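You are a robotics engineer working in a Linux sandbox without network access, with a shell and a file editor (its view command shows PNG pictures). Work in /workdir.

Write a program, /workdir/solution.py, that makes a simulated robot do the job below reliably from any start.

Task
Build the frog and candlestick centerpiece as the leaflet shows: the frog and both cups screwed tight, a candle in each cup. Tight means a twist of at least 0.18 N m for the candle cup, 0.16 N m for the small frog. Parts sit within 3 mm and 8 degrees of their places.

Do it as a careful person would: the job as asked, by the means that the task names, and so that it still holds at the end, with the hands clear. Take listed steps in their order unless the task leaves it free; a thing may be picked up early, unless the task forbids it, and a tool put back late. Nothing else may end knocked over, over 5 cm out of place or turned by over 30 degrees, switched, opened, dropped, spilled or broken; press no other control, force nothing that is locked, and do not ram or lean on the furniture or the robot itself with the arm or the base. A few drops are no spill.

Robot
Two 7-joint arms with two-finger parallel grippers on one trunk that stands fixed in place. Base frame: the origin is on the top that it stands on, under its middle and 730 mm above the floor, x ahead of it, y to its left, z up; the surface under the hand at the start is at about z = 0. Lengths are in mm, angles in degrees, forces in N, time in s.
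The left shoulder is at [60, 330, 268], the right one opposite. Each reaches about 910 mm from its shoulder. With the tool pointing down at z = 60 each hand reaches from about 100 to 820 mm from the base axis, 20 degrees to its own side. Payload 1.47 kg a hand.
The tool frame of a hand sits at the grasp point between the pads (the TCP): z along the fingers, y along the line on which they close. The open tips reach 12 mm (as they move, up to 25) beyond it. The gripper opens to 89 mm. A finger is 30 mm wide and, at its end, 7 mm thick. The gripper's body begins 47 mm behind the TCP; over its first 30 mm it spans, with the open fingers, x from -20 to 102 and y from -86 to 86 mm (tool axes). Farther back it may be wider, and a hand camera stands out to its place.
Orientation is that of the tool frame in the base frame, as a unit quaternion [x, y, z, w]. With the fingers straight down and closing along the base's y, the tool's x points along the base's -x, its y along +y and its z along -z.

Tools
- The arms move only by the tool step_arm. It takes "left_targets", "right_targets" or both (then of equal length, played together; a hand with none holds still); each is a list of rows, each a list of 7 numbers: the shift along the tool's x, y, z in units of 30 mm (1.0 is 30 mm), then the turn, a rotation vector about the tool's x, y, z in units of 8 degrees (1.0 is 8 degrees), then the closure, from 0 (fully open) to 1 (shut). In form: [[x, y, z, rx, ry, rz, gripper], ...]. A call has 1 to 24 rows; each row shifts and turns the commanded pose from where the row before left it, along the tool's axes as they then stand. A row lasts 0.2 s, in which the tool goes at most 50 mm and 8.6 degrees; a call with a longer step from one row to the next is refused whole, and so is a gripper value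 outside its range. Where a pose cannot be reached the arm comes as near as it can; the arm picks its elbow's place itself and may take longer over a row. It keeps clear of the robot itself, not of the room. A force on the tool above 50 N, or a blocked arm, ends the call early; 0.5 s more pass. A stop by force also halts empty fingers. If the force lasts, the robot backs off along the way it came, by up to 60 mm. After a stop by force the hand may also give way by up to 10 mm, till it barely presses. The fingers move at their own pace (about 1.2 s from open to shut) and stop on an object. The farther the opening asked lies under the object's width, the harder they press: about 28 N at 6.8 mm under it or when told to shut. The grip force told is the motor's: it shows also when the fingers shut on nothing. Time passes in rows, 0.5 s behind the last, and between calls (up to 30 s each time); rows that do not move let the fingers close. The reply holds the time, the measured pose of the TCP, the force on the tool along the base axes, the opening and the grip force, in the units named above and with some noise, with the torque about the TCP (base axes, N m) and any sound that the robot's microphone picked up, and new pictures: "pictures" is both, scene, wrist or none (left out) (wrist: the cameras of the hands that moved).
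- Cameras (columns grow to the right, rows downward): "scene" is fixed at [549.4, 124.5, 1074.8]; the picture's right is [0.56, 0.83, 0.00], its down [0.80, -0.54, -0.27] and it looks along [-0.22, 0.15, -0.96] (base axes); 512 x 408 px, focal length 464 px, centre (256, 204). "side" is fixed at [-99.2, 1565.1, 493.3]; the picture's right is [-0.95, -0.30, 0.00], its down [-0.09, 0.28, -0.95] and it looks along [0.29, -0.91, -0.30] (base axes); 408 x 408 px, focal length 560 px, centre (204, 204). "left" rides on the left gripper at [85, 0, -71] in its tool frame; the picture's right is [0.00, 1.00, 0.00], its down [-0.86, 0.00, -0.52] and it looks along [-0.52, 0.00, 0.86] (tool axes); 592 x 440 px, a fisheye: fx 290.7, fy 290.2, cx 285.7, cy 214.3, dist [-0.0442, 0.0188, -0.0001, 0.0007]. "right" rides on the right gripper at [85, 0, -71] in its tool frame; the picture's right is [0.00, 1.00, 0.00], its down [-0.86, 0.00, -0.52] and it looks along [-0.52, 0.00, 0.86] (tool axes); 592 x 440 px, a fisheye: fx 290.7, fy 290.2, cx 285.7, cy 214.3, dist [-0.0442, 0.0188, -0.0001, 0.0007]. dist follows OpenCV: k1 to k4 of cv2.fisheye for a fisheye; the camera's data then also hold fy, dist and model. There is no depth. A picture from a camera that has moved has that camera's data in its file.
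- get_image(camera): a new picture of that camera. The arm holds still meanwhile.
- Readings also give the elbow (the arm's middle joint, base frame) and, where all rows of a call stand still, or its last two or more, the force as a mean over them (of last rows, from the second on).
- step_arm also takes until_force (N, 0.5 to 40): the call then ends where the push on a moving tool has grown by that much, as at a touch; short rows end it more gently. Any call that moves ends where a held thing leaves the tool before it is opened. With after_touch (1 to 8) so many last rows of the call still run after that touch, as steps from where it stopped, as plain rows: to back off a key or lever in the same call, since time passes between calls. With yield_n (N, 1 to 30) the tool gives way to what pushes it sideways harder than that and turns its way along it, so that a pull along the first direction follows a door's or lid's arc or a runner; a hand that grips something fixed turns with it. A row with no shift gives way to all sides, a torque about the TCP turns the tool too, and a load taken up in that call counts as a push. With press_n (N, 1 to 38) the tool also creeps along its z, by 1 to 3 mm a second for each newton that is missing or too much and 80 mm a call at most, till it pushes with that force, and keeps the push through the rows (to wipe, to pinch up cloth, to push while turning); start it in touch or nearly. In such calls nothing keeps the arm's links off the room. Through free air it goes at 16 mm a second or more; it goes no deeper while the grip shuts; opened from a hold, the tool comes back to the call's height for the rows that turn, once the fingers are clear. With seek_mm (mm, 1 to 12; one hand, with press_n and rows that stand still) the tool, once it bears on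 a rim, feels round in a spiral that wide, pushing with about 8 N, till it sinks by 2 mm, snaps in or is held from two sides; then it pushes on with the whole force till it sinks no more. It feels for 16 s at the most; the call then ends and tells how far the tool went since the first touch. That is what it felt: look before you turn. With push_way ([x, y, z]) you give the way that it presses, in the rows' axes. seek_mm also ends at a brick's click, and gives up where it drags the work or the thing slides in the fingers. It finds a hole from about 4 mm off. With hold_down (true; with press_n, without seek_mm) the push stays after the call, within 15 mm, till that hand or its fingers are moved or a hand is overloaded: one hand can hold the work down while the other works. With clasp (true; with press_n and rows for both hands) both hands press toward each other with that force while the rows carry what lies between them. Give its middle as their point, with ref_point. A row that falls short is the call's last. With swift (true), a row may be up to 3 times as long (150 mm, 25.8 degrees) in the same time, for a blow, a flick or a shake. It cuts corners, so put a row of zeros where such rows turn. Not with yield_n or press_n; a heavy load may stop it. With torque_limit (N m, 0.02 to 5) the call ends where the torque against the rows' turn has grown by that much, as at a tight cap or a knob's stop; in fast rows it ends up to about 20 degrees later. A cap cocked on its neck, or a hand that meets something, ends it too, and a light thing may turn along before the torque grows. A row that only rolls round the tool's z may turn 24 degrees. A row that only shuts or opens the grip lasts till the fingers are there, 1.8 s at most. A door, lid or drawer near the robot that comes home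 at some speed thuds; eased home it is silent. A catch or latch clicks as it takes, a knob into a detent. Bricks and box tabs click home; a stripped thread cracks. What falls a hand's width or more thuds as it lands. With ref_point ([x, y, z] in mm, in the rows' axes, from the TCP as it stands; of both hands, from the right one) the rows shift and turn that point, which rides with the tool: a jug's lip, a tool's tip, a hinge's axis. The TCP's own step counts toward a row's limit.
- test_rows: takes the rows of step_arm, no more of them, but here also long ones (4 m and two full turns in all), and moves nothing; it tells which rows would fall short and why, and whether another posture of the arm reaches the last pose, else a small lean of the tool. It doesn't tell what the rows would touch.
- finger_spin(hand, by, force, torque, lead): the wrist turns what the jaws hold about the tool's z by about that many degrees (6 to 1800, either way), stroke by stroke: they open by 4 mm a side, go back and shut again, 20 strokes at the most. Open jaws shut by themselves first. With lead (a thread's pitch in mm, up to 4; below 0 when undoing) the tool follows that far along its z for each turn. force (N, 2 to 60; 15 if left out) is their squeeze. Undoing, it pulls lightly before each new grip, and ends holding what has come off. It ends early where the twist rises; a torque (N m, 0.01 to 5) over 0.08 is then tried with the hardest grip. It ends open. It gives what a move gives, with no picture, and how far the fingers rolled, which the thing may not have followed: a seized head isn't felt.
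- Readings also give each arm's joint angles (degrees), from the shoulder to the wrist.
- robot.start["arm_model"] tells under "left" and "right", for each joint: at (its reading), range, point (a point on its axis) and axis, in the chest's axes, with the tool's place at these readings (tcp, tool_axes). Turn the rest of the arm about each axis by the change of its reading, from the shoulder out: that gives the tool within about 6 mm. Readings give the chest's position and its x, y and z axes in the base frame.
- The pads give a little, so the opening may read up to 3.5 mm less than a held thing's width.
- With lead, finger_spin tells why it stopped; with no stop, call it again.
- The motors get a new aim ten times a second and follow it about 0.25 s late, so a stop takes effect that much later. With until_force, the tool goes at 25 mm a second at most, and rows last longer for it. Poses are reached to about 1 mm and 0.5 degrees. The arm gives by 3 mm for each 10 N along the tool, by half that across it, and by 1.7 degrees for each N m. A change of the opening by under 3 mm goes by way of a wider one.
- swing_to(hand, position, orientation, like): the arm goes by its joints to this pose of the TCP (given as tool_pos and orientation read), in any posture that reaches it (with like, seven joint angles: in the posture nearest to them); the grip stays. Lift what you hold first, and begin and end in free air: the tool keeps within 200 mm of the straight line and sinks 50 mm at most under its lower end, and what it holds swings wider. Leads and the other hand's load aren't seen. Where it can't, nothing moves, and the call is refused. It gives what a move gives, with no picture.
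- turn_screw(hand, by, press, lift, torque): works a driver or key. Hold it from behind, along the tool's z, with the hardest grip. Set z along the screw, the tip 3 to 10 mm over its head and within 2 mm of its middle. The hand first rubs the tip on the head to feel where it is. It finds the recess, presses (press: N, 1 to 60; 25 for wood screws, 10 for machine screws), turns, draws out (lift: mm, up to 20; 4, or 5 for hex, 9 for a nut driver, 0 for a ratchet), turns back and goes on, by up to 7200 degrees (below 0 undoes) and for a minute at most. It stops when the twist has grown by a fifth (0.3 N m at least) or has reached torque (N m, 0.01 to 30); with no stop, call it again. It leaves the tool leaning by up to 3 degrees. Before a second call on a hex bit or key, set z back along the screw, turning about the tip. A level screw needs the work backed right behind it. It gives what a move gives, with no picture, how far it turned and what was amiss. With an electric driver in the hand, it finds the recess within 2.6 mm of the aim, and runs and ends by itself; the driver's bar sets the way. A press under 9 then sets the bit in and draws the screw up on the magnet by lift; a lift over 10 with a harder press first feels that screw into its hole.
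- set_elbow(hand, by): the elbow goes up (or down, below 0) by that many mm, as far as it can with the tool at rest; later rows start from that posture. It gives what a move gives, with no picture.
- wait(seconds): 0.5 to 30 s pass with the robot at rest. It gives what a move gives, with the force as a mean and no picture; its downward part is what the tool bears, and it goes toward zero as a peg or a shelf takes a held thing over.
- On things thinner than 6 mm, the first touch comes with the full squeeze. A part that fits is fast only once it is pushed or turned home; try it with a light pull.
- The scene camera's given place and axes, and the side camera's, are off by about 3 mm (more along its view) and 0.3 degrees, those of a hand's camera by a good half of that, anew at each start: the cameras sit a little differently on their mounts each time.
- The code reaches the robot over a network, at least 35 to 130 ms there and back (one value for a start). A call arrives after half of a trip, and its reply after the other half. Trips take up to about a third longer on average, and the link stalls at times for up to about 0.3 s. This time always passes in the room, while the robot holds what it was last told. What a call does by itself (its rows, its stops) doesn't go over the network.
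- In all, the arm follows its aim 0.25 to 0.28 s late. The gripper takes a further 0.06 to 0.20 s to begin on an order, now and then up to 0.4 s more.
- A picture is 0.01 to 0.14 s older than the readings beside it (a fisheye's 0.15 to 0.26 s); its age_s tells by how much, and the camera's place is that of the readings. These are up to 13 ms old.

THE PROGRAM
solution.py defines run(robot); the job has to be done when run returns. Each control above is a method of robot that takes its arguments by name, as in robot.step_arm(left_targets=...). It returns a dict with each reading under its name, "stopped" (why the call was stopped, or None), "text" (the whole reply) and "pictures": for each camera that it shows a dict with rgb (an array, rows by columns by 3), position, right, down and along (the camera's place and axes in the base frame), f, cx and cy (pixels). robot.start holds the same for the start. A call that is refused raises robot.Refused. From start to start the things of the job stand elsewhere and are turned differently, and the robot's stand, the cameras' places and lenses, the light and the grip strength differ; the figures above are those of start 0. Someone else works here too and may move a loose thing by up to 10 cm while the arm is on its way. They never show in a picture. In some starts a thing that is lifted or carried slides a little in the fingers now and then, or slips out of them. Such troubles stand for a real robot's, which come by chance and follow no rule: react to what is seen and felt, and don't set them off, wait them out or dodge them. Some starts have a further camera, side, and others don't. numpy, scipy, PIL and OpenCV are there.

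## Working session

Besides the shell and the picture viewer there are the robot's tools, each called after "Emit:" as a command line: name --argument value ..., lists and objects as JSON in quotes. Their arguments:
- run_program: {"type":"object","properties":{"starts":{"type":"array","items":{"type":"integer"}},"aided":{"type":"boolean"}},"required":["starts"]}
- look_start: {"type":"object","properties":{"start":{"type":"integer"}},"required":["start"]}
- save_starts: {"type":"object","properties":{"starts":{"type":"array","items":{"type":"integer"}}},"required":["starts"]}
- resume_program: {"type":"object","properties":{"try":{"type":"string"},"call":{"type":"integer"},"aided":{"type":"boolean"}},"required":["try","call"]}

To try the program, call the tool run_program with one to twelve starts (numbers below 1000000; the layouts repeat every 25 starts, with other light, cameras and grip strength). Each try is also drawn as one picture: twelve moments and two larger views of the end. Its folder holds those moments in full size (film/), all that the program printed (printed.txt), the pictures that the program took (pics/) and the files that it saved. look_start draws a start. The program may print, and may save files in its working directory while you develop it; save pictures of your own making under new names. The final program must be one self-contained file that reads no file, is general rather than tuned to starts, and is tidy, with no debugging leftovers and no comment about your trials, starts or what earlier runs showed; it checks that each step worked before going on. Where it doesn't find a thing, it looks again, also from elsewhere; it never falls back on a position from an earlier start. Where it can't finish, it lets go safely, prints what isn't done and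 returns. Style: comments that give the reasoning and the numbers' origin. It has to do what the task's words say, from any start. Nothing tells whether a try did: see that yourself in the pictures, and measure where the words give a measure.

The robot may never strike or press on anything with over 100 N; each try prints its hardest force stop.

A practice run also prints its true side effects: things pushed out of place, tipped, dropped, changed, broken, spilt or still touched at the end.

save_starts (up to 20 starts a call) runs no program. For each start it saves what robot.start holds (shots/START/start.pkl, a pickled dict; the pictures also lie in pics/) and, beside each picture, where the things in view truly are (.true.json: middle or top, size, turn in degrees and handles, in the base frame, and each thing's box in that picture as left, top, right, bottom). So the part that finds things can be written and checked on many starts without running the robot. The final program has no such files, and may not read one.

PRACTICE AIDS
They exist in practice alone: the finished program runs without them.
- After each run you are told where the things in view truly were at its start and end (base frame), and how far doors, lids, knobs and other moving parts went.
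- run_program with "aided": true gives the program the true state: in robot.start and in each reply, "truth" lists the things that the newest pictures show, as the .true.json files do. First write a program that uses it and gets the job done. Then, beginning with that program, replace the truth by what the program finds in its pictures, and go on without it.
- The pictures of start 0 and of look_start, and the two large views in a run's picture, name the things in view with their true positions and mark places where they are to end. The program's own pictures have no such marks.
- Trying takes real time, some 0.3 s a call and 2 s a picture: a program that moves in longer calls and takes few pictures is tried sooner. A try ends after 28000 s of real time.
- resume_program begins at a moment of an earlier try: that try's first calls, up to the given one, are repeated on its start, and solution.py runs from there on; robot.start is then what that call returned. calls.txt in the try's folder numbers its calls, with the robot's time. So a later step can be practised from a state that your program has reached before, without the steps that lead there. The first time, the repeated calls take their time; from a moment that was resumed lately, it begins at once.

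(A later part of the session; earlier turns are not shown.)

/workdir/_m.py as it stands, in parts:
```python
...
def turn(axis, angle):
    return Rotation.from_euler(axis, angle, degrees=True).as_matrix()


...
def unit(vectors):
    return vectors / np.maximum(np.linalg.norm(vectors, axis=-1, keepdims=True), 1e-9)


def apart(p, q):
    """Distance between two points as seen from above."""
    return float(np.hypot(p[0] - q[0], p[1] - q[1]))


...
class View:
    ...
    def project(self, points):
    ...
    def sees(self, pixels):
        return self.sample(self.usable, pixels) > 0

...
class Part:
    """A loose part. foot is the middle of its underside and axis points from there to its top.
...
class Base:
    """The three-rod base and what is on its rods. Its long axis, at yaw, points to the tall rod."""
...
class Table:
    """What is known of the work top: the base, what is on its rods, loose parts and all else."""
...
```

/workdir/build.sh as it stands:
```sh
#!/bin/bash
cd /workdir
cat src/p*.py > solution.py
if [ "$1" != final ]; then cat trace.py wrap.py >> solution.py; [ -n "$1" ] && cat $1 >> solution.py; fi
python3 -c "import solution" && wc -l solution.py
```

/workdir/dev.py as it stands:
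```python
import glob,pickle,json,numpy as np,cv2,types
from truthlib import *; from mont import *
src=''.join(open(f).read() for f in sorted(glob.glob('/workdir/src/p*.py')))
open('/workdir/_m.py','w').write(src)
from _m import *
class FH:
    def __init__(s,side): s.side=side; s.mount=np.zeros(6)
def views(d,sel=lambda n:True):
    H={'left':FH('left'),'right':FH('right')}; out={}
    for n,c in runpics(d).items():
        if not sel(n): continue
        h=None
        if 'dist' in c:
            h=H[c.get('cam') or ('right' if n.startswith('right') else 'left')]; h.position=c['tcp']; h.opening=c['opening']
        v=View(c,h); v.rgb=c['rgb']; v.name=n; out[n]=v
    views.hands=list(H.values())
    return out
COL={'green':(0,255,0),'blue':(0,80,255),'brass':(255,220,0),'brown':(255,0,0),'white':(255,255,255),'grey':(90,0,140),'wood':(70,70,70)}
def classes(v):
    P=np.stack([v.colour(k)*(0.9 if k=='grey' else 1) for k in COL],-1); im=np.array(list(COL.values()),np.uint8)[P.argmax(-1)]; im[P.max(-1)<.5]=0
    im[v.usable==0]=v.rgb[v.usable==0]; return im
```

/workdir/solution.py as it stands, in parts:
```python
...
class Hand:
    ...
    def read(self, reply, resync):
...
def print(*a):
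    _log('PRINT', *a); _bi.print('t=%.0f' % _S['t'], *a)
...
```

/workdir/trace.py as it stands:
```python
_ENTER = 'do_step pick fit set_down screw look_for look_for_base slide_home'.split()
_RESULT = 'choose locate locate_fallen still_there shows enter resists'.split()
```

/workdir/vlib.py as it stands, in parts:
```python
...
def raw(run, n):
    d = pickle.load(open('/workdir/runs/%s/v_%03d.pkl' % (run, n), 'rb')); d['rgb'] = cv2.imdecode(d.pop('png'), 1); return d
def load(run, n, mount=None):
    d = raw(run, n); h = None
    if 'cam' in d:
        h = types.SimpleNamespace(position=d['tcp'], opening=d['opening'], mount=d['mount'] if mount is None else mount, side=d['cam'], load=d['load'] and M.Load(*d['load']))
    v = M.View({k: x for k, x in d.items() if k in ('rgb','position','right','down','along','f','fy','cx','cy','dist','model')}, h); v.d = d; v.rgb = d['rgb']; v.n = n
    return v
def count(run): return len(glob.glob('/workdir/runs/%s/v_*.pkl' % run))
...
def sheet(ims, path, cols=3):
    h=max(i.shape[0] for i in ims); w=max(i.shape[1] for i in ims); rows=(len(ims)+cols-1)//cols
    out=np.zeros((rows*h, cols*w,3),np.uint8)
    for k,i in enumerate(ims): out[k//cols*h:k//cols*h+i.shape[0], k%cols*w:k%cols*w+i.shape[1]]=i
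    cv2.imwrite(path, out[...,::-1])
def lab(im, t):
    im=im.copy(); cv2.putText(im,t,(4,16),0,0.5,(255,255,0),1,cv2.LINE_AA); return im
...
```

View /workdir/view/s.png

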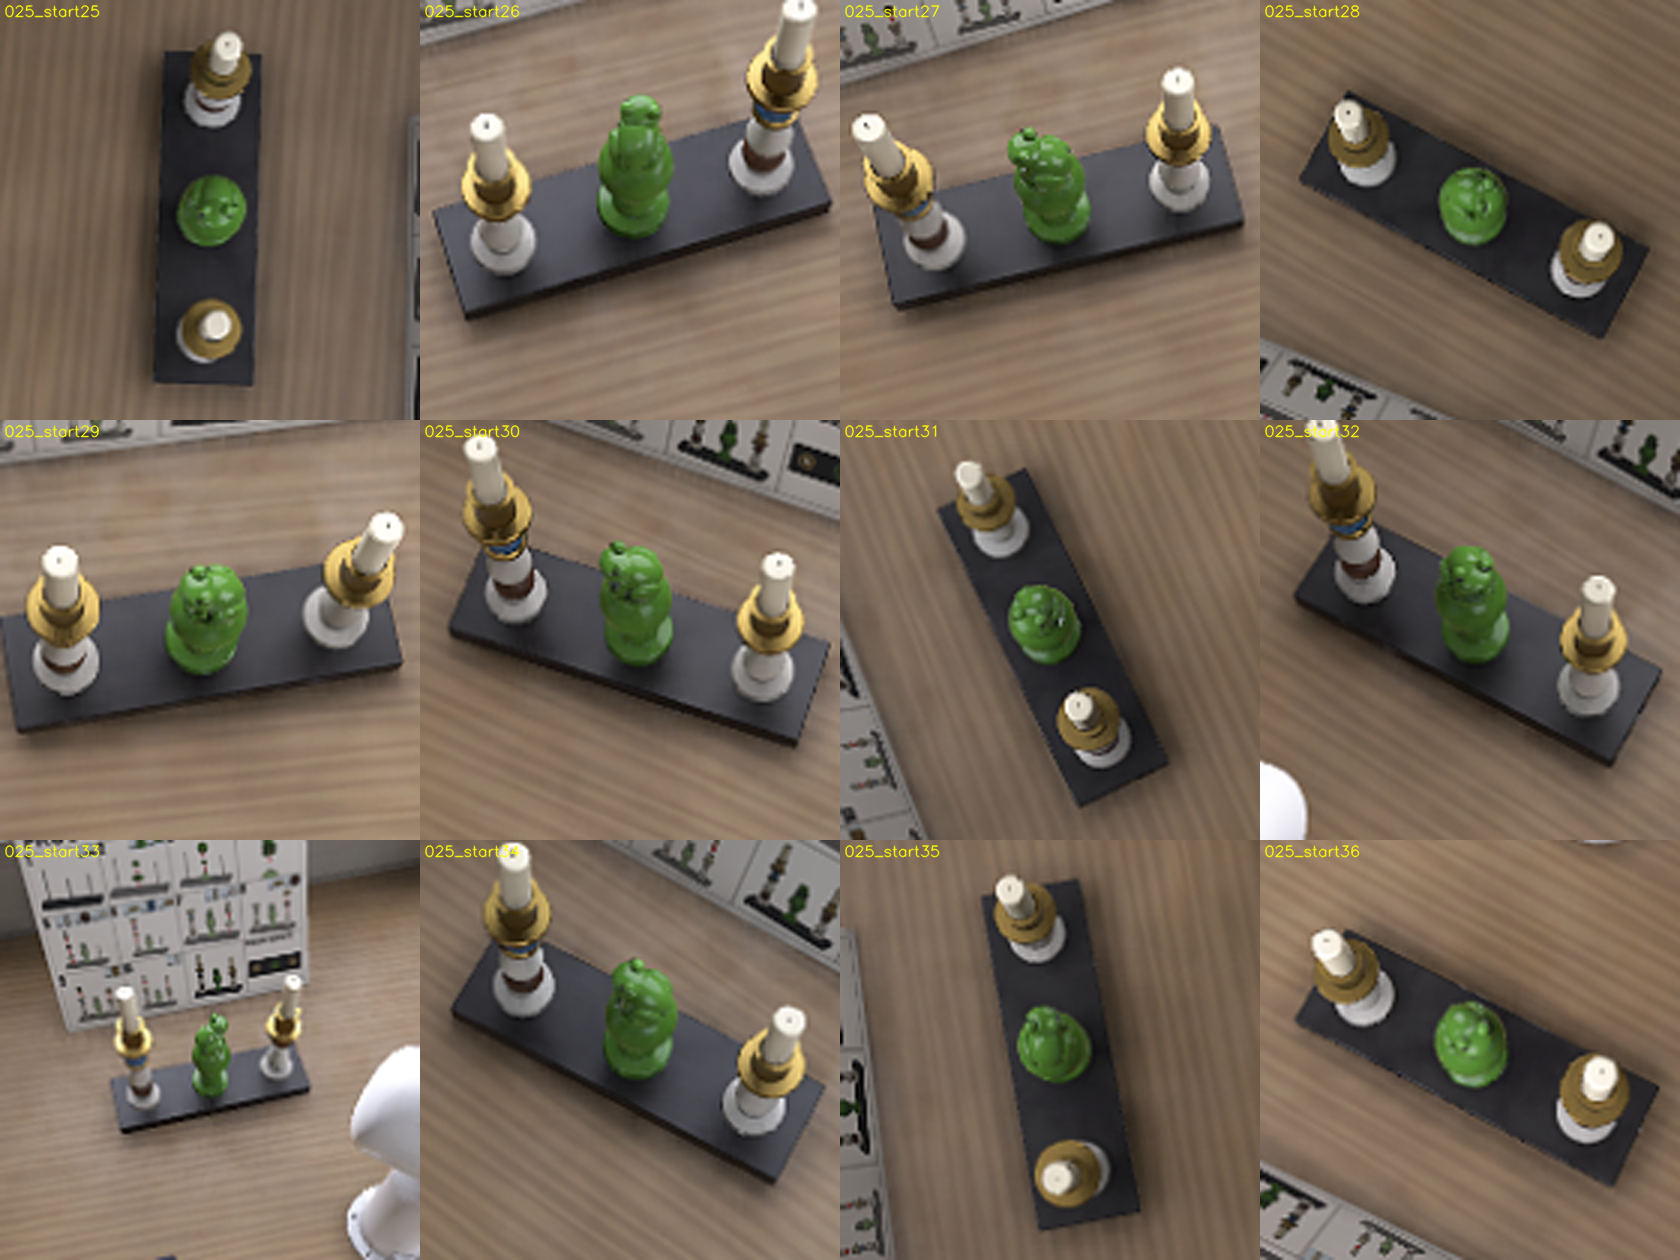

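```bash
cd /workdir; ls runs | grep -E "^021" | tr '\n' ' '; cat > t_leaf.py <<'E'
from vlib import *
import sys
runs={int(r.split('start')[1])%25:r for r in sorted(glob.glob('runs/02[1345]_*'))}
ims=[]
for k in sorted(runs):
    run=runs[k][5:]; vs=[load(run,n) for n in range(1,24)]; d=raw(run,24)
    T=M.Table(vs,M.Base(*d['base'],d['stacks']),[M.Part(p[0],p[1]) for p in d['parts']])
    mid,yaw=min(T.leaflets,key=lambda l:M.apart(l[0],T.base.middle))
    u,w=np.meshgrid(np.linspace(225,-225,450),np.linspace(320,0,320))
    P=mid+(np.stack([-85+0.5*w,u,0.866*w],-1))@M.turn('z',yaw).T
    best=None
    for n in range(2,count(run)):
        dd=pickle.load(open('runs/%s/v_%03d.pkl'%(run,n),'rb'))
        pos=np.array(dd['position']); al=np.array(dd['along']); c=P[60::65,30::65].reshape(-1,3)-pos
        if (M.unit(c)@al).min()<0.55 or n>60: continue
        v=load(run,n); px=v.project(P[::20,::20]); sh=v.sees(px).mean(); size=cv2.contourArea(cv2.convexHull(px.reshape(-1,2).astype(np.float32)))
        if best is None or sh**6*size>best[0]: best=(sh**6*size,v)
    v=best[1] if best else vs[0]; px=v.project(P).astype(np.float32)
    im=cv2.remap(v.rgb,px,None,cv2.INTER_CUBIC); im=np.clip(im*(230/np.percentile(im,90)),0,255).astype(np.uint8)
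    ims.append(lab(im,str(k)))
sheet(ims[:12],'view/s.png',4); sheet(ims[12:],'view/s2.png',4)
E
python3 t_leaf.py
```

```text
021_start10 021_start11 021_start12 021_start13 021_start2 021_start3 021_start4 021_start5 021_start6 021_start7 021_start8 021_start9 
```

View /workdir/view/s.png

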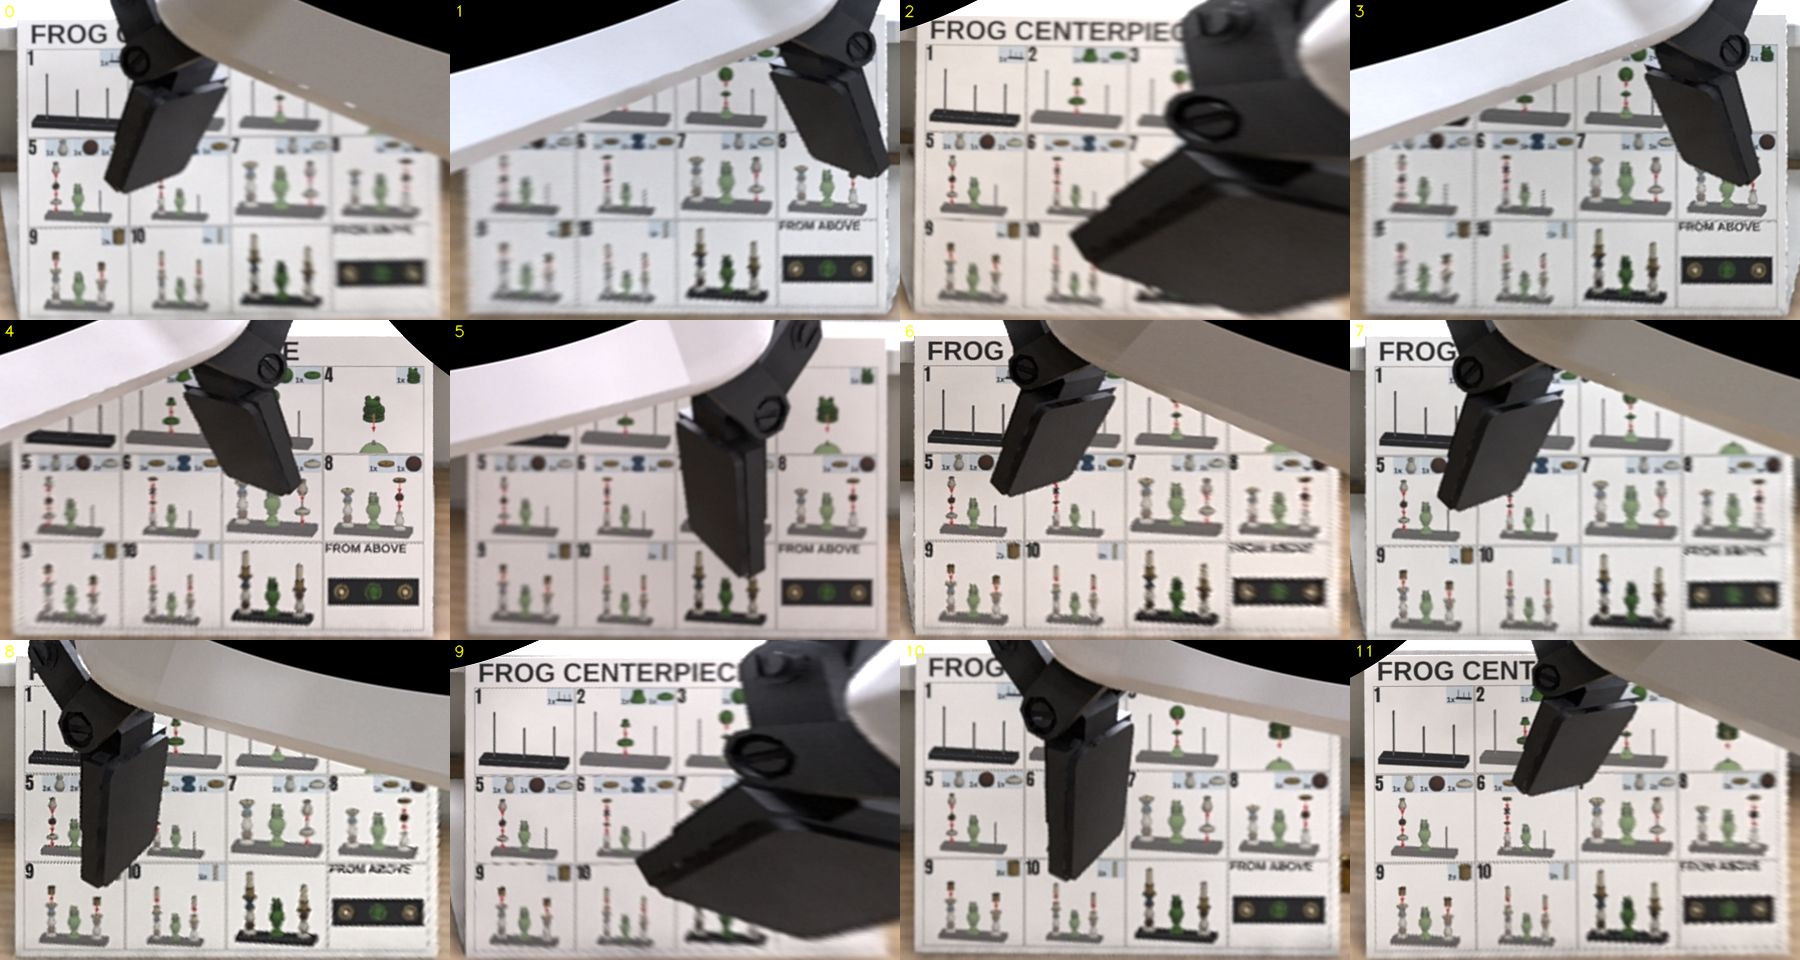

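View /workdir/view/s2.png

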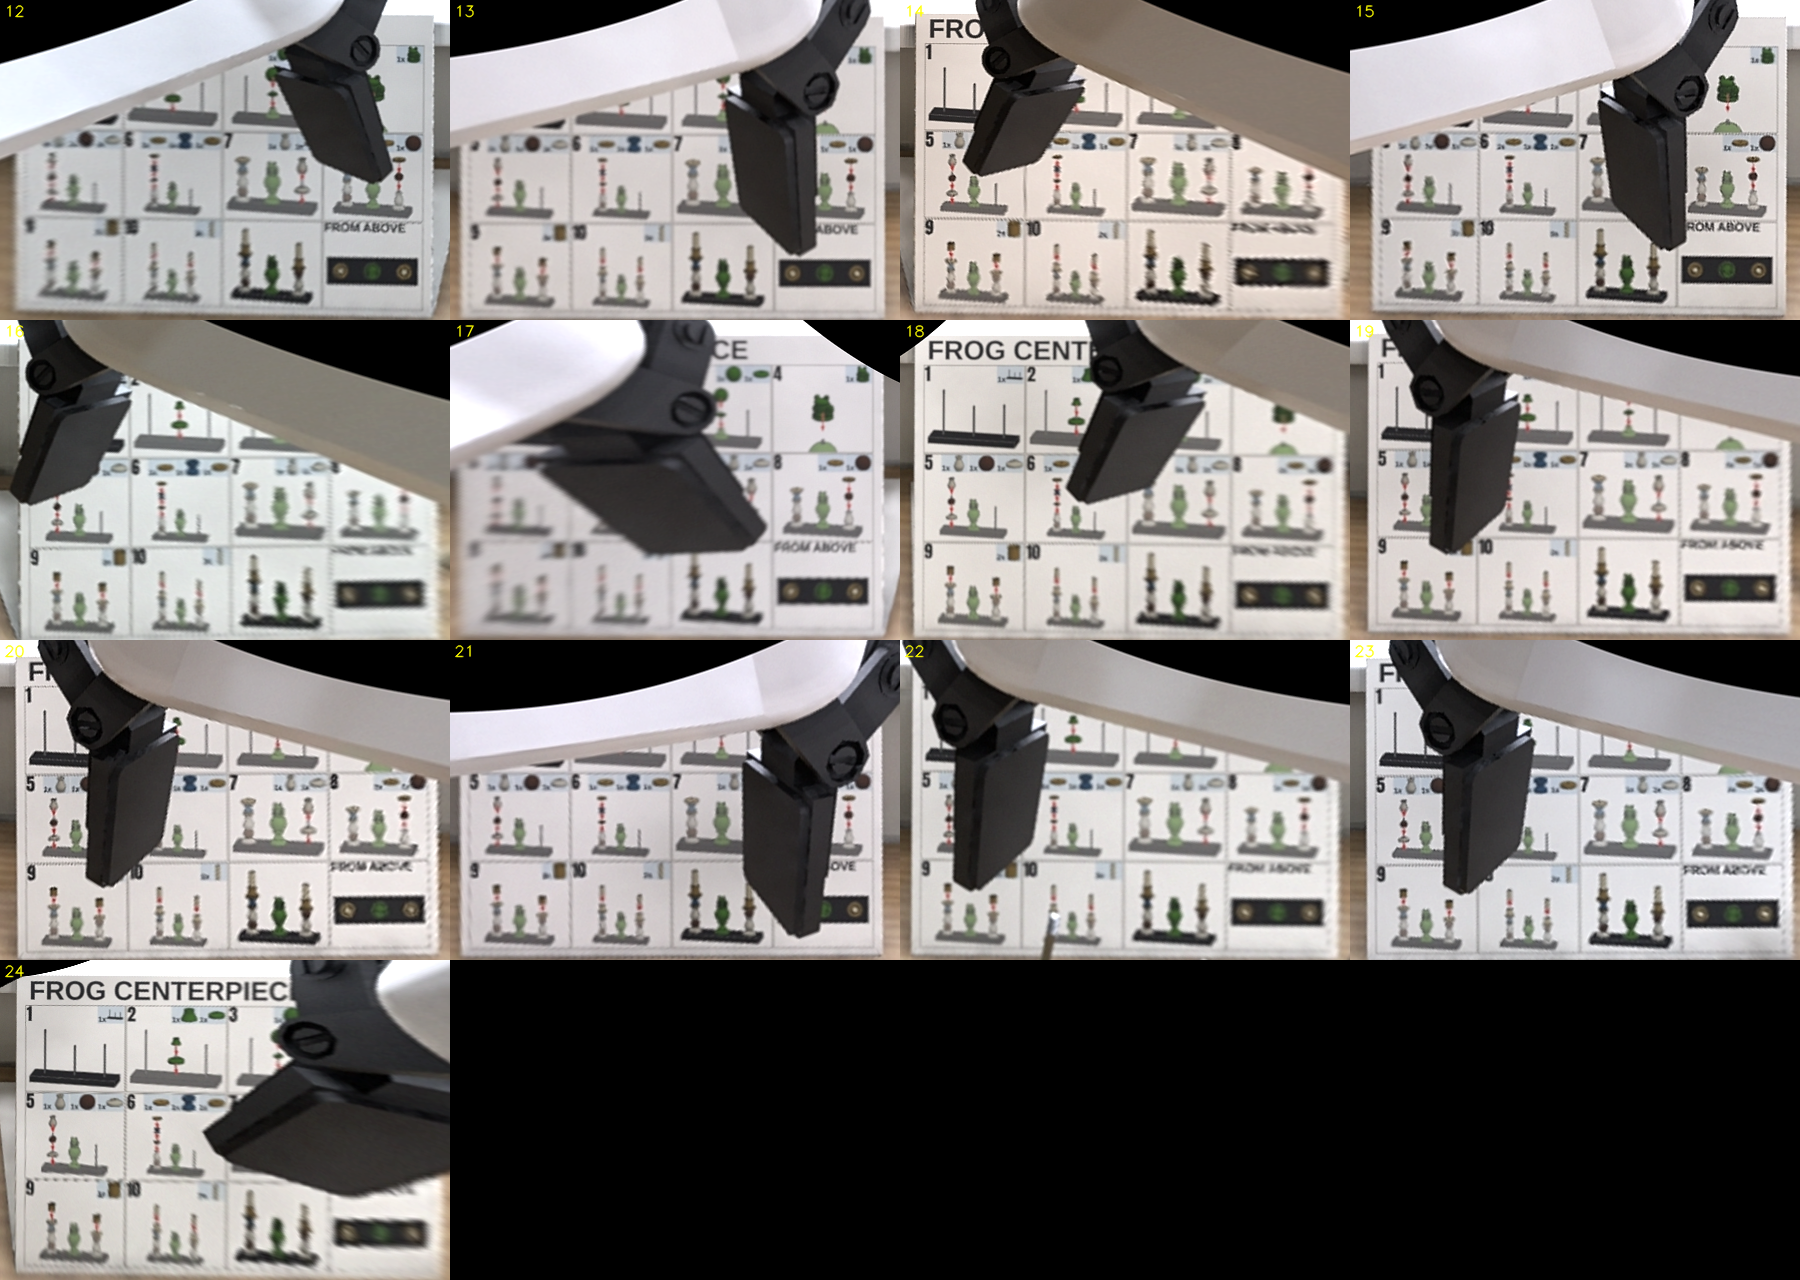

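```bash
cd /workdir; cp -r src old/src_027; awk 'length>118{print FILENAME":"FNR": "$0}' src/*.py; ./build.sh final; python3 - <<'E'
import ast,re,collections
s=open('/workdir/solution.py').read(); t=ast.parse(s)
names=[n.name for n in ast.walk(t) if isinstance(n,(ast.FunctionDef,ast.ClassDef))]+[x.id for n in t.body if isinstance(n,ast.Assign) for x in n.targets if isinstance(x,ast.Name)]
print([n for n in set(names) if len(re.findall(r'\b%s\b'%n,s))<2])
attrs=collections.Counter(n.attr for n in ast.walk(t) if isinstance(n,ast.Attribute) and isinstance(n.ctx,ast.Load))
print({n.attr for n in ast.walk(t) if isinstance(n,ast.Attribute) and isinstance(n.ctx,ast.Store) and not attrs[n.attr]})
print([n.name for n in ast.walk(t) if isinstance(n,(ast.FunctionDef,ast.ClassDef)) and not ast.get_docstring(n) and n.end_lineno-n.lineno>3])
E
grep -c SLID runs/025*/log.txt | tr '\n' ' '; grep -h "SLID" runs/025*/log.txt | head -20; grep -h -B2 "does not sit right" runs/025*/log.txt | head -0; grep -h -B5 "does not sit right" runs/025*/log.txt | grep "step n=1 \[" | sed 's/  */ /g' | cut -c1-120
```

```text
src/p1_view.py:118:         return ramp(np.abs(red - 0.4 * yellow), 0.09, 0.05) * ramp(np.abs(yellow), 0.17, 0.11) * ramp(light, -1.4, -1.1)
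src/p1_view.py:215:         slopes.append(np.stack([((view.project(points + move(points)) - pixels) * normals).sum(1) for move in motions]))
src/p1_view.py:233:         ticks = [np.arange(-np.ceil(span / step), np.ceil(span / step) + 1) * step for span, step in zip(spans, steps)]
src/p2_find.py:182:             step, shares = match([(view, *view.outline(name, foot, axis)) for view in views], LEVEL_SHIFTS, [span] * 2)
src/p2_find.py:188:     poses = [(tilt, azimuth, bonus) for tilt, bonus in tilts(name) for azimuth in range(0, 360 if tilt % 180 else 1, 15)]
src/p2_find.py:205:         if not (view.hand and part.name in THREADED and part.upright and np.linalg.norm(sight) < min(480, 1.7 * sight[2])
src/p2_find.py:242: GROUND = np.stack(np.meshgrid(np.arange(-148.0, 850, CELL), np.arange(-1100.0, 1100, CELL), 0, indexing="ij"), -1)[:, :, 0]
src/p2_find.py:331:             step, shares = match([model for view in views for model in base.models(view)], motions, [span, span, span / 3])
src/p2_find.py:359:         return sum(match([(view, *fit[0].rod_edges(view, "tall", RODS["short"][1] + 6))], LEVEL_SHIFTS, [2, 2])[1][0] ** 4
src/p3_table.py:21:         balls += [(0, side * y, z, radius) for y, z, radius in ((10, -67, 20), (32, -67, 20), (22, -100, 32), (15, -135, 34))]
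src/p3_table.py:94:         gaps.append(outside(np.abs(local[0]) - BASE_SIZE[0] / 2, np.abs(local[1]) - BASE_SIZE[1] / 2, z - BASE_SIZE[2]))
src/p3_table.py:108:         least = (np.min([self.gaps(balls, ignore), robot_gaps(balls, hand), over_table], axis=0) - shape[:, 3]).min(-1)
src/p4_hand.py:145:         effort = np.cumsum([0, *np.maximum(np.linalg.norm(np.diff(places, axis=0), axis=1) / 45, np.abs(np.diff(yaws)) / 7.5)])
src/p4_hand.py:147:         return [(np.array([np.interp(mark, effort, column) for column in places.T]), tool_axes(np.interp(mark, effort, yaws)))
src/p5_job.py:218:                     and in_view(view, part.name, part.foot, 0.9) and fit_part([view], part.name, part.foot, 5).score < 0.3):
src/p5_job.py:219:                 found = next((found for found in sight_parts([view], [part.name]) if self.table.unclaimed(found, part)), None)
src/p5_job.py:277:         if seen.score < FAIR_FIT or (pixel is None if name in THREADED else mark_shows(view, name, seen.foot, UP) < 0.5):
src/p5_job.py:281:         part.foot = seen.foot if pixel is None else view.on_level(pixel, seen.foot[2] + HEIGHT[name]) - HEIGHT[name] * UP
src/p5_job.py:295:         edges = close_edges(view, part.name, part.foot) if part.upright else view.outline(part.name, part.foot, part.axis)
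1635 solution.py
[]
{'force'}
['part_edges', 'find_base', 'Job', 'run', '__init__', 'project', 'rays', 'sample', 'fit', 'add', 'solve', '__init__', '__init__', 'read', '__init__', 'roomiest_arc', 'travel', 'survey', 'look_for_base', 'rod_ways', 'pick', 'do_step', 'misfit']
runs/025_start25/log.txt:0 runs/025_start26/log.txt:0 runs/025_start27/log.txt:0 runs/025_start28/log.txt:0 runs/025_start29/log.txt:2 runs/025_start30/log.txt:0 runs/025_start31/log.txt:1 runs/025_start32/log.txt:0 runs/025_start33/log.txt:0 runs/025_start34/log.txt:0 runs/025_start35/log.txt:0 runs/025_start36/log.txt:1  289  592.5   SLID pic66 [-0.2  0.  28.2] [-0.2  0.  23.7]
 552  974.2   SLID pic109 [-0.2 -0.  31.3] [-0.2  0.  27. ]
 254  411.4   SLID pic57 [ 0.5  0.5 25.7] [ 0.5  0.5 22.5]
 280  554.3   SLID pic63 [-0.  -0.  28.6] [-0.   0.  24.4]
 201 320.4 l step n=1 [453.2 502.7 25.6] F [-0.3 -0.6 -0.2] T0.01 op 43.2 26.3 q [-17 -7] 
 202 321.9 l step n=1 [453.2 502.7 25.6] F [ 0. 0.6 -0.4] T0.00 op 67.8 0.0 q [-17 -7] 
 192 308.9 l step n=1 [251.1 -58.7 26.6] F [0.1 0.2 1.9] T0.00 op 43.4 27.2 q [26 1] 
 193 310.3 l step n=1 [251.1 -58.7 26.6] F [ 0. 0. -0.3] T0.01 op 67.8 0.0 q [26 1] 
 208 343.5 r step n=1 [ 202.8 -463.9 27.6] F [-0.3 -0.2 0.1] T0.01 op 43.2 27.8 q [-36 16] 
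 209 344.8 r step n=1 [ 202.9 -463.8 27.5] F [-0.2 -0.7 0.4] T0.06 op 67.5 0.0 q [-36 16] 
 175 273.1 r step n=1 [ 394.6 -357.9 25.9] F [-0.9 -0.5 0.6] T0.01 op 43.3 27.5 q [7 0] 
 176 274.5 r step n=1 [ 394.6 -357.9 25.9] F [-0.4 -0.3 0. ] T-0.01 op 68.3 0.2 q [7 0] 
```

```bash
cd /workdir && ls && cat build.sh && wc -l src/*.py && cat src/p1*.py
```

```text
_m.py
base_exp.py
both.sh
build.sh
cal0.py
camlib.py
colstat.py
dev.py
exp_a.py
exp_drop.py
exp_elbow.py
exp_fall.py
exp_torque.py
fit1.py
kin.py
mont.py
old
pics
prof.py
proto_common.py
proto_fall.py
runs
shots
solution.py
src
start0
surv
t_bore.py
t_cal.py
t_cal2.py
t_cand.py
t_close.py
t_cls.py
t_end.py
t_fall.py
t_fall2.py
t_fall3.py
t_frog2.py
t_frogpics.py
t_inset.py
t_inv.py
t_leaf.py
t_mos.py
t_ov.py
t_plan.py
t_plan2.py
t_pole.py
t_refit.py
t_room.py
t_seek.py
t_sheet.py
t_sits.py
t_slide.py
t_surv.py
t_tq.py
t_tri.py
t_x.py
trace.py
truthlib.py
view
vlib.py
wrap.py
#!/bin/bash
cd /workdir
cat src/p*.py > solution.py
if [ "$1" != final ]; then cat trace.py wrap.py >> solution.py; [ -n "$1" ] && cat $1 >> solution.py; fi
python3 -c "import solution" && wc -l solution.py
  115 src/p0_head.py
  245 src/p1_view.py
  362 src/p2_find.py
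  145 src/p3_table.py
  167 src/p4_hand.py
  601 src/p5_job.py
 1635 total

# ----------------------------------------------------------------------------------- pictures

# The wrist camera's place and axes (right, down, along) in the tool frame, from the data sheet.
CAMERA_AT = np.array([85.0, 0.0, -71.0])
CAMERA_AXES = np.array([[0, 1, 0], [-0.856, 0, -0.517], [-0.517, 0, 0.856]])


def finger_tip(opening):
    """How far the tips reach beyond the TCP: they swing on 55 mm links, 12 mm out when open."""
    return np.sqrt(55 ** 2 - (opening / 2 - 9.04) ** 2) - 30.04


class View:
    """A picture, its camera, and how much each pixel looks like each material."""

    def __init__(self, picture, hand=None):
        self.hand, self.lens = hand, {k: v for k, v in picture.items() if k != "rgb"}
        self.size = np.array(picture["rgb"].shape[1::-1])
        self.axes = np.array([picture["right"], picture["down"], picture["along"]], float)
        self.position = np.array(picture["position"], float)
        self.usable = np.ones(picture["rgb"].shape[:2], np.uint8)
        if hand:
            self.tcp, self.tool = hand.position.copy(), self.axes.T @ CAMERA_AXES
            self.mask_gripper(hand.opening)
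            self.remount(hand.mount)
        self.sort_colours(picture["rgb"])

    def remount(self, mount):
        """Places the camera by the tool's reading and the mount's error (shift, turn)."""
        self.position = self.tcp + self.tool @ (CAMERA_AT + mount[:3])
        self.axes = CAMERA_AXES @ (self.tool @ spin(mount[3:])).T

    def mask_gripper(self, opening):
        """Leaves out the fingers, the palm and the black corners outside the fisheye's circle."""
        self.remount(np.zeros(6))
        self.usable[:] = 0
        cv2.circle(self.usable, (round(self.lens["cx"]), round(self.lens["cy"])), 300, 1, -1)
        self.usable[368:] = 0
        tip = finger_tip(opening)
        for side in (-1, 1):
            for section in ([(-1, 1), (10, 1), (16, -42), (-1, -42)], [(-1, -36), (18, -36), (44, -70), (-1, -70)]):
                corners = [(x, side * (opening / 2 + y), tip + z) for y, z in section for x in (-17, 17)]
                pixels = self.project(self.tcp + np.array(corners) @ self.tool.T)
                cv2.fillConvexPoly(self.usable, cv2.convexHull(pixels.round().astype(np.int32)), 0)

    def paint(self, mask, name, foot, axis, value):
        """Marks what a part hides, with 2 mm to spare."""
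        pixels = self.project(circles([(r + 2, z) for r, z in KINDS[name].profile], foot, axis))
        cv2.fillConvexPoly(mask, cv2.convexHull(pixels.round().astype(np.int32)), value)

    def project(self, points):
        lens, q = self.lens, (points - self.position) @ self.axes.T
        off = np.maximum(np.hypot(q[..., 0], q[..., 1]), 1e-9)
        if "dist" in lens:
            angle = np.arctan2(off, q[..., 2])
            radius = angle * np.polyval([*lens["dist"][::-1], 1], np.minimum(angle, 1.5) ** 2)
        else:
            radius = off / np.maximum(q[..., 2], 1e-3)
        focal = [lens["f"], lens.get("fy", lens["f"])]
        return q[..., :2] * (radius / off)[..., None] * focal + [lens["cx"], lens["cy"]]

    def rays(self, pixels):
        lens = self.lens
        q = (pixels - np.array([lens["cx"], lens["cy"]])) / [lens["f"], lens.get("fy", lens["f"])]
        radius = np.maximum(np.linalg.norm(q, axis=-1, keepdims=True), 1e-9)
        angle = np.arctan(radius)
        if "dist" in lens:
            for _ in range(5):
                angle = radius / np.polyval([*lens["dist"][::-1], 1], angle ** 2)
        return np.concatenate([q * np.sin(angle) / radius, np.cos(angle)], -1) @ self.axes

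    def on_level(self, pixels, height):
        """Where the pixels' rays meet a level plane; rays that don't fall end far away."""
        rays = self.rays(pixels)
        return self.position + rays * ((height - self.position[2]) / np.minimum(rays[..., 2:], -1e-3))

    def sample(self, image, pixels):
        flat = np.clip(pixels, -9, 9999).reshape(-1, 2).astype(np.float32)
        grid = np.resize(flat, (len(flat) // 1000 + 1, 1000, 2))  # cv2.remap wants short rows
        values = cv2.remap(image, grid, None, cv2.INTER_LINEAR)
        return values.reshape(-1, *image.shape[2:])[:len(flat)].reshape(pixels.shape[:-1] + image.shape[2:])

    def sees(self, pixels):
        return self.sample(self.usable, pixels) > 0

    def sort_colours(self, rgb):
        """Exposure and colour cast change with every picture, so colours are taken as log ratios
        to the table's. The table is the commonest warm tone where the work top should be."""
        logs = np.log(cv2.GaussianBlur(rgb.astype(np.float32), (0, 0), 0.6) + 6)
        tones = logs @ np.array([[1 / 3, 1, 0], [1 / 3, -1, 1], [1 / 3, 0, -1]], np.float32)
        pixels = np.mgrid[2:self.size[0]:5, 2:self.size[1]:5].reshape(2, -1).T.astype(float)
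        ground = self.on_level(pixels, 0)
        wanted = self.sees(pixels) & (np.abs(ground[:, :2] - [300, 0]) < [380, 1000]).all(1)
        wood = self.sample(tones, pixels[wanted] if wanted.sum() > 300 else pixels)
        wood = wood[wood[:, 0] > np.log(30)] if (wood[:, 0] > np.log(30)).sum() > 100 else wood
        warmth = wood[:, 1] + wood[:, 2]
        table = np.median(wood[np.abs(warmth - np.percentile(warmth, 75)) < 0.05], 0)
        for _ in range(3):
            table = np.median(wood[np.linalg.norm(wood[:, 1:] - table[1:], axis=1) < 0.1], 0)
        self.tones = (tones - table).astype(np.float32)

    def colour(self, name, pixels=None):
        """0 to 1 for each pixel. The limits lie midway between the materials' measured tones."""
        light, red, yellow = np.moveaxis(self.tones if pixels is None else self.sample(self.tones, pixels), -1, 0)
        if name == "green":
            return ramp(red, -0.14, -0.26) * ramp(yellow - red, 0.1, 0.3)
        if name == "blue":
            return ramp(red, -0.17, -0.27) * ramp(yellow, -0.24, -0.36)
        if name == "brass":
            return ramp(yellow - red, 0.08, 0.2) * ramp(red, -0.24, -0.18) * ramp(yellow - 0.25 * light, -0.2, -0.1)
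        if name == "brown":
            return ramp(red - yellow, 0.06, 0.14) * ramp(red, -0.08, -0.02) * ramp(light, 0.2, 0)
        if name == "white":
            return ramp(red, -0.05, -0.1) * ramp(red, -0.28, -0.22) * ramp(yellow, 0, -0.05) * ramp(light, -0.4, -0.1)
        if name == "grey":
            return ramp(yellow, -0.1, -0.18) * ramp(red, -0.02, -0.08) * ramp(red, -0.32, -0.26)
        return ramp(np.abs(red - 0.4 * yellow), 0.09, 0.05) * ramp(np.abs(yellow), 0.17, 0.11) * ramp(light, -1.4, -1.1)

    def normals(self, points, tangents):
        along = unit(self.project(points + 0.1 * unit(tangents)) - self.project(points))
        return along[:, ::-1] * [1, -1]

    def outline(self, name, foot, axis=UP, count=48):
        """Points spread evenly round a part's outline as seen from here, and its way at each.
        Stretches where the convex hull only bridges a waist are left out."""
        points = circles(KINDS[name].profile, foot, axis)
        sight = unit(points.mean(0) - self.position)
        across = unit(np.cross(sight, self.axes[1]))
        q = (points - self.position) @ np.array([across, np.cross(sight, across), sight]).T
        flat = (1000 * q[:, :2] / q[:, 2:]).astype(np.float32)
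        hull = cv2.convexHull(flat, returnPoints=False)[:, 0]
        following = np.roll(hull, -1)
        lengths = np.linalg.norm(flat[following] - flat[hull], axis=1)
        ends = np.cumsum(lengths)
        at = (np.arange(count) + 0.5) / count * ends[-1]
        i = np.searchsorted(ends, at)
        chords = points[following[i]] - points[hull[i]]
        spread = points[following[i]] - chords * ((ends[i] - at) / lengths[i])[:, None]
        bridge = (np.abs(following[i] // 32 - hull[i] // 32) > 1) & (np.linalg.norm(chords, axis=1) > 15)
        return spread[~bridge], chords[~bridge]

    def edge_strength(self, points, tangents, span):
        """For each model point, how much of an edge lies at each half pixel along its normal."""
        normals = self.normals(points, tangents)
        offsets = np.arange(-span - 1, span + 1.1, 0.5)
        pixels = self.project(points)[:, None] + offsets[:, None] * normals[:, None]
        tones = self.sample(self.tones, pixels) * [1, 3, 2.5]  # hue varies less than light does
        step = np.linalg.norm(tones[:, 4:] - tones[:, :-4], axis=2).astype(np.float32)
        peak = cv2.dilate(step, np.ones((1, 11)))
        # Wood grain steps by under 0.08 in two pixels, a part's edge by 0.25 or more.
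        return ramp(step, 0.05, 0.25) * (step / (peak + 1e-6)) ** 4, normals


def bore(name, foot, axis=UP, count=16):
    """Points round the mouth of a part's hole, and the circle's way at each."""
    middle = foot + HEIGHT[name] * axis
    points = circles([(BORE[name], 0)], middle, axis, count)
    return points, np.cross(axis, points - middle)


def find_bore(view, name, foot, axis=UP):
    """The pixel at the middle of a bore's mouth: where its rim is darkest inside against outside."""
    middle = view.project(foot + HEIGHT[name] * axis)
    rim = view.project(bore(name, foot, axis, 32)[0])
    shifts = np.mgrid[-32:33, -32:33].reshape(2, -1, 1).T[0, :, None] / 8
    outside, inside = (view.sample(view.tones, rim + way * unit(rim - middle) + shifts)[..., 0] for way in (1, -1))
    contrast = np.minimum(outside - inside, 0.8).mean(1)
    best = shifts[contrast.argmax(), 0]
    return middle + best if contrast.max() > 0.2 and np.abs(best).max() < 4 else None


def part_edges(view, name, foot, axis=UP):
    edges = [view.outline(name, foot, axis)]
    if name in BORE and (view.position - foot - HEIGHT[name] * axis) @ axis > 20:
        edges.append(bore(name, foot, axis))
    return tuple(np.concatenate(part) for part in zip(*edges))


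def plinth(view, foot, axis=UP):
    """The near half of the frog's round plinth: its one edge that shows whichever way it faces."""
    toward = view.position - foot
    toward = unit(toward - (toward @ axis) * axis)
    angles = np.radians(np.linspace(-80, 80, 33))[:, None]
    spokes = np.cos(angles) * toward + np.sin(angles) * np.cross(axis, toward)
    return foot + KINDS["frog"].profile[0][0] * spokes, np.cross(axis, spokes)


def find_plinth(view, foot):
    """The frog's foot: where the plinth's disc is all green and the green ends at its near edge."""
    shifts = np.mgrid[-16:17, -16:17, :1].reshape(3, -1).T[:, None]
    spokes, green = plinth(view, foot)[0] - foot, view.colour("green").astype(np.float32)
    inside, beyond, body = (view.sample(green, view.project(foot + shifts + points)).mean(1)
                            for points in (0.92 * spokes, 1.08 * spokes, circles([(18, 3), (10, 7)], 0)))
    foot = foot + shifts[np.argmax(inside - beyond + body), 0]
    return foot + [*match([(view, *plinth(view, foot))], LEVEL_SHIFTS, [1.5, 1.5])[0], 0]


def close_edges(view, name, foot, axis=UP):
    return plinth(view, foot, axis) if name == "frog" else part_edges(view, name, foot, axis)


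def match(models, motions, spans):
    """Slides model edges over pictures. models: (view, points, tangents) each. motions: for each
    freedom, a function that gives the points' shift for one unit of it. spans: how far each is
    searched. Gives the best amounts, and for each model the share of its edge that was found."""
    strengths, slopes, owners = [], [], []
    for index, (view, points, tangents) in enumerate(models):
        pixels = view.project(points)
        seen = view.sees(pixels)
        if seen.sum() < 6:
            continue
        points, pixels = points[seen], pixels[seen]
        strength, normals = view.edge_strength(points, tangents[seen], 30)
        slopes.append(np.stack([((view.project(points + move(points)) - pixels) * normals).sum(1) for move in motions]))
        strengths.append(strength)
        owners.append(np.full(len(points), index))
    best, shares = np.zeros(len(motions)), np.zeros(len(models))
    if not strengths:
        return best, shares
    strength, slope, owner = np.concatenate(strengths), np.concatenate(slopes, 1), np.concatenate(owners)
    rows = np.arange(len(owner))

    def found(amounts):
        at = np.clip(2 * (amounts @ slope + 30), 0, strength.shape[1] - 1.001)
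        low = at.astype(int)
        return strength[rows, low] * (1 + low - at) + strength[rows, low + 1] * (at - low)

    # A coarse grid in steps of about a pixel, then finer ones round the best point.
    spans = np.array(spans, float)
    steps = np.maximum(1 / np.abs(slope).max(1), spans / (20 if len(spans) < 3 else 7))
    for _ in range(3):
        ticks = [np.arange(-np.ceil(span / step), np.ceil(span / step) + 1) * step for span, step in zip(spans, steps)]
        grid = best + np.stack(np.meshgrid(*ticks), -1).reshape(-1, len(spans))
        best = grid[np.argmax(found(grid).sum(1))]
        spans, steps = steps, steps / 3
    return best, np.bincount(owner, found(best), len(models)) / np.maximum(np.bincount(owner, None, len(models)), 1)


def shift(vector):
    return lambda points: np.asarray(vector, float)


LEVEL_SHIFTS = [shift([1, 0, 0]), shift([0, 1, 0])]
```

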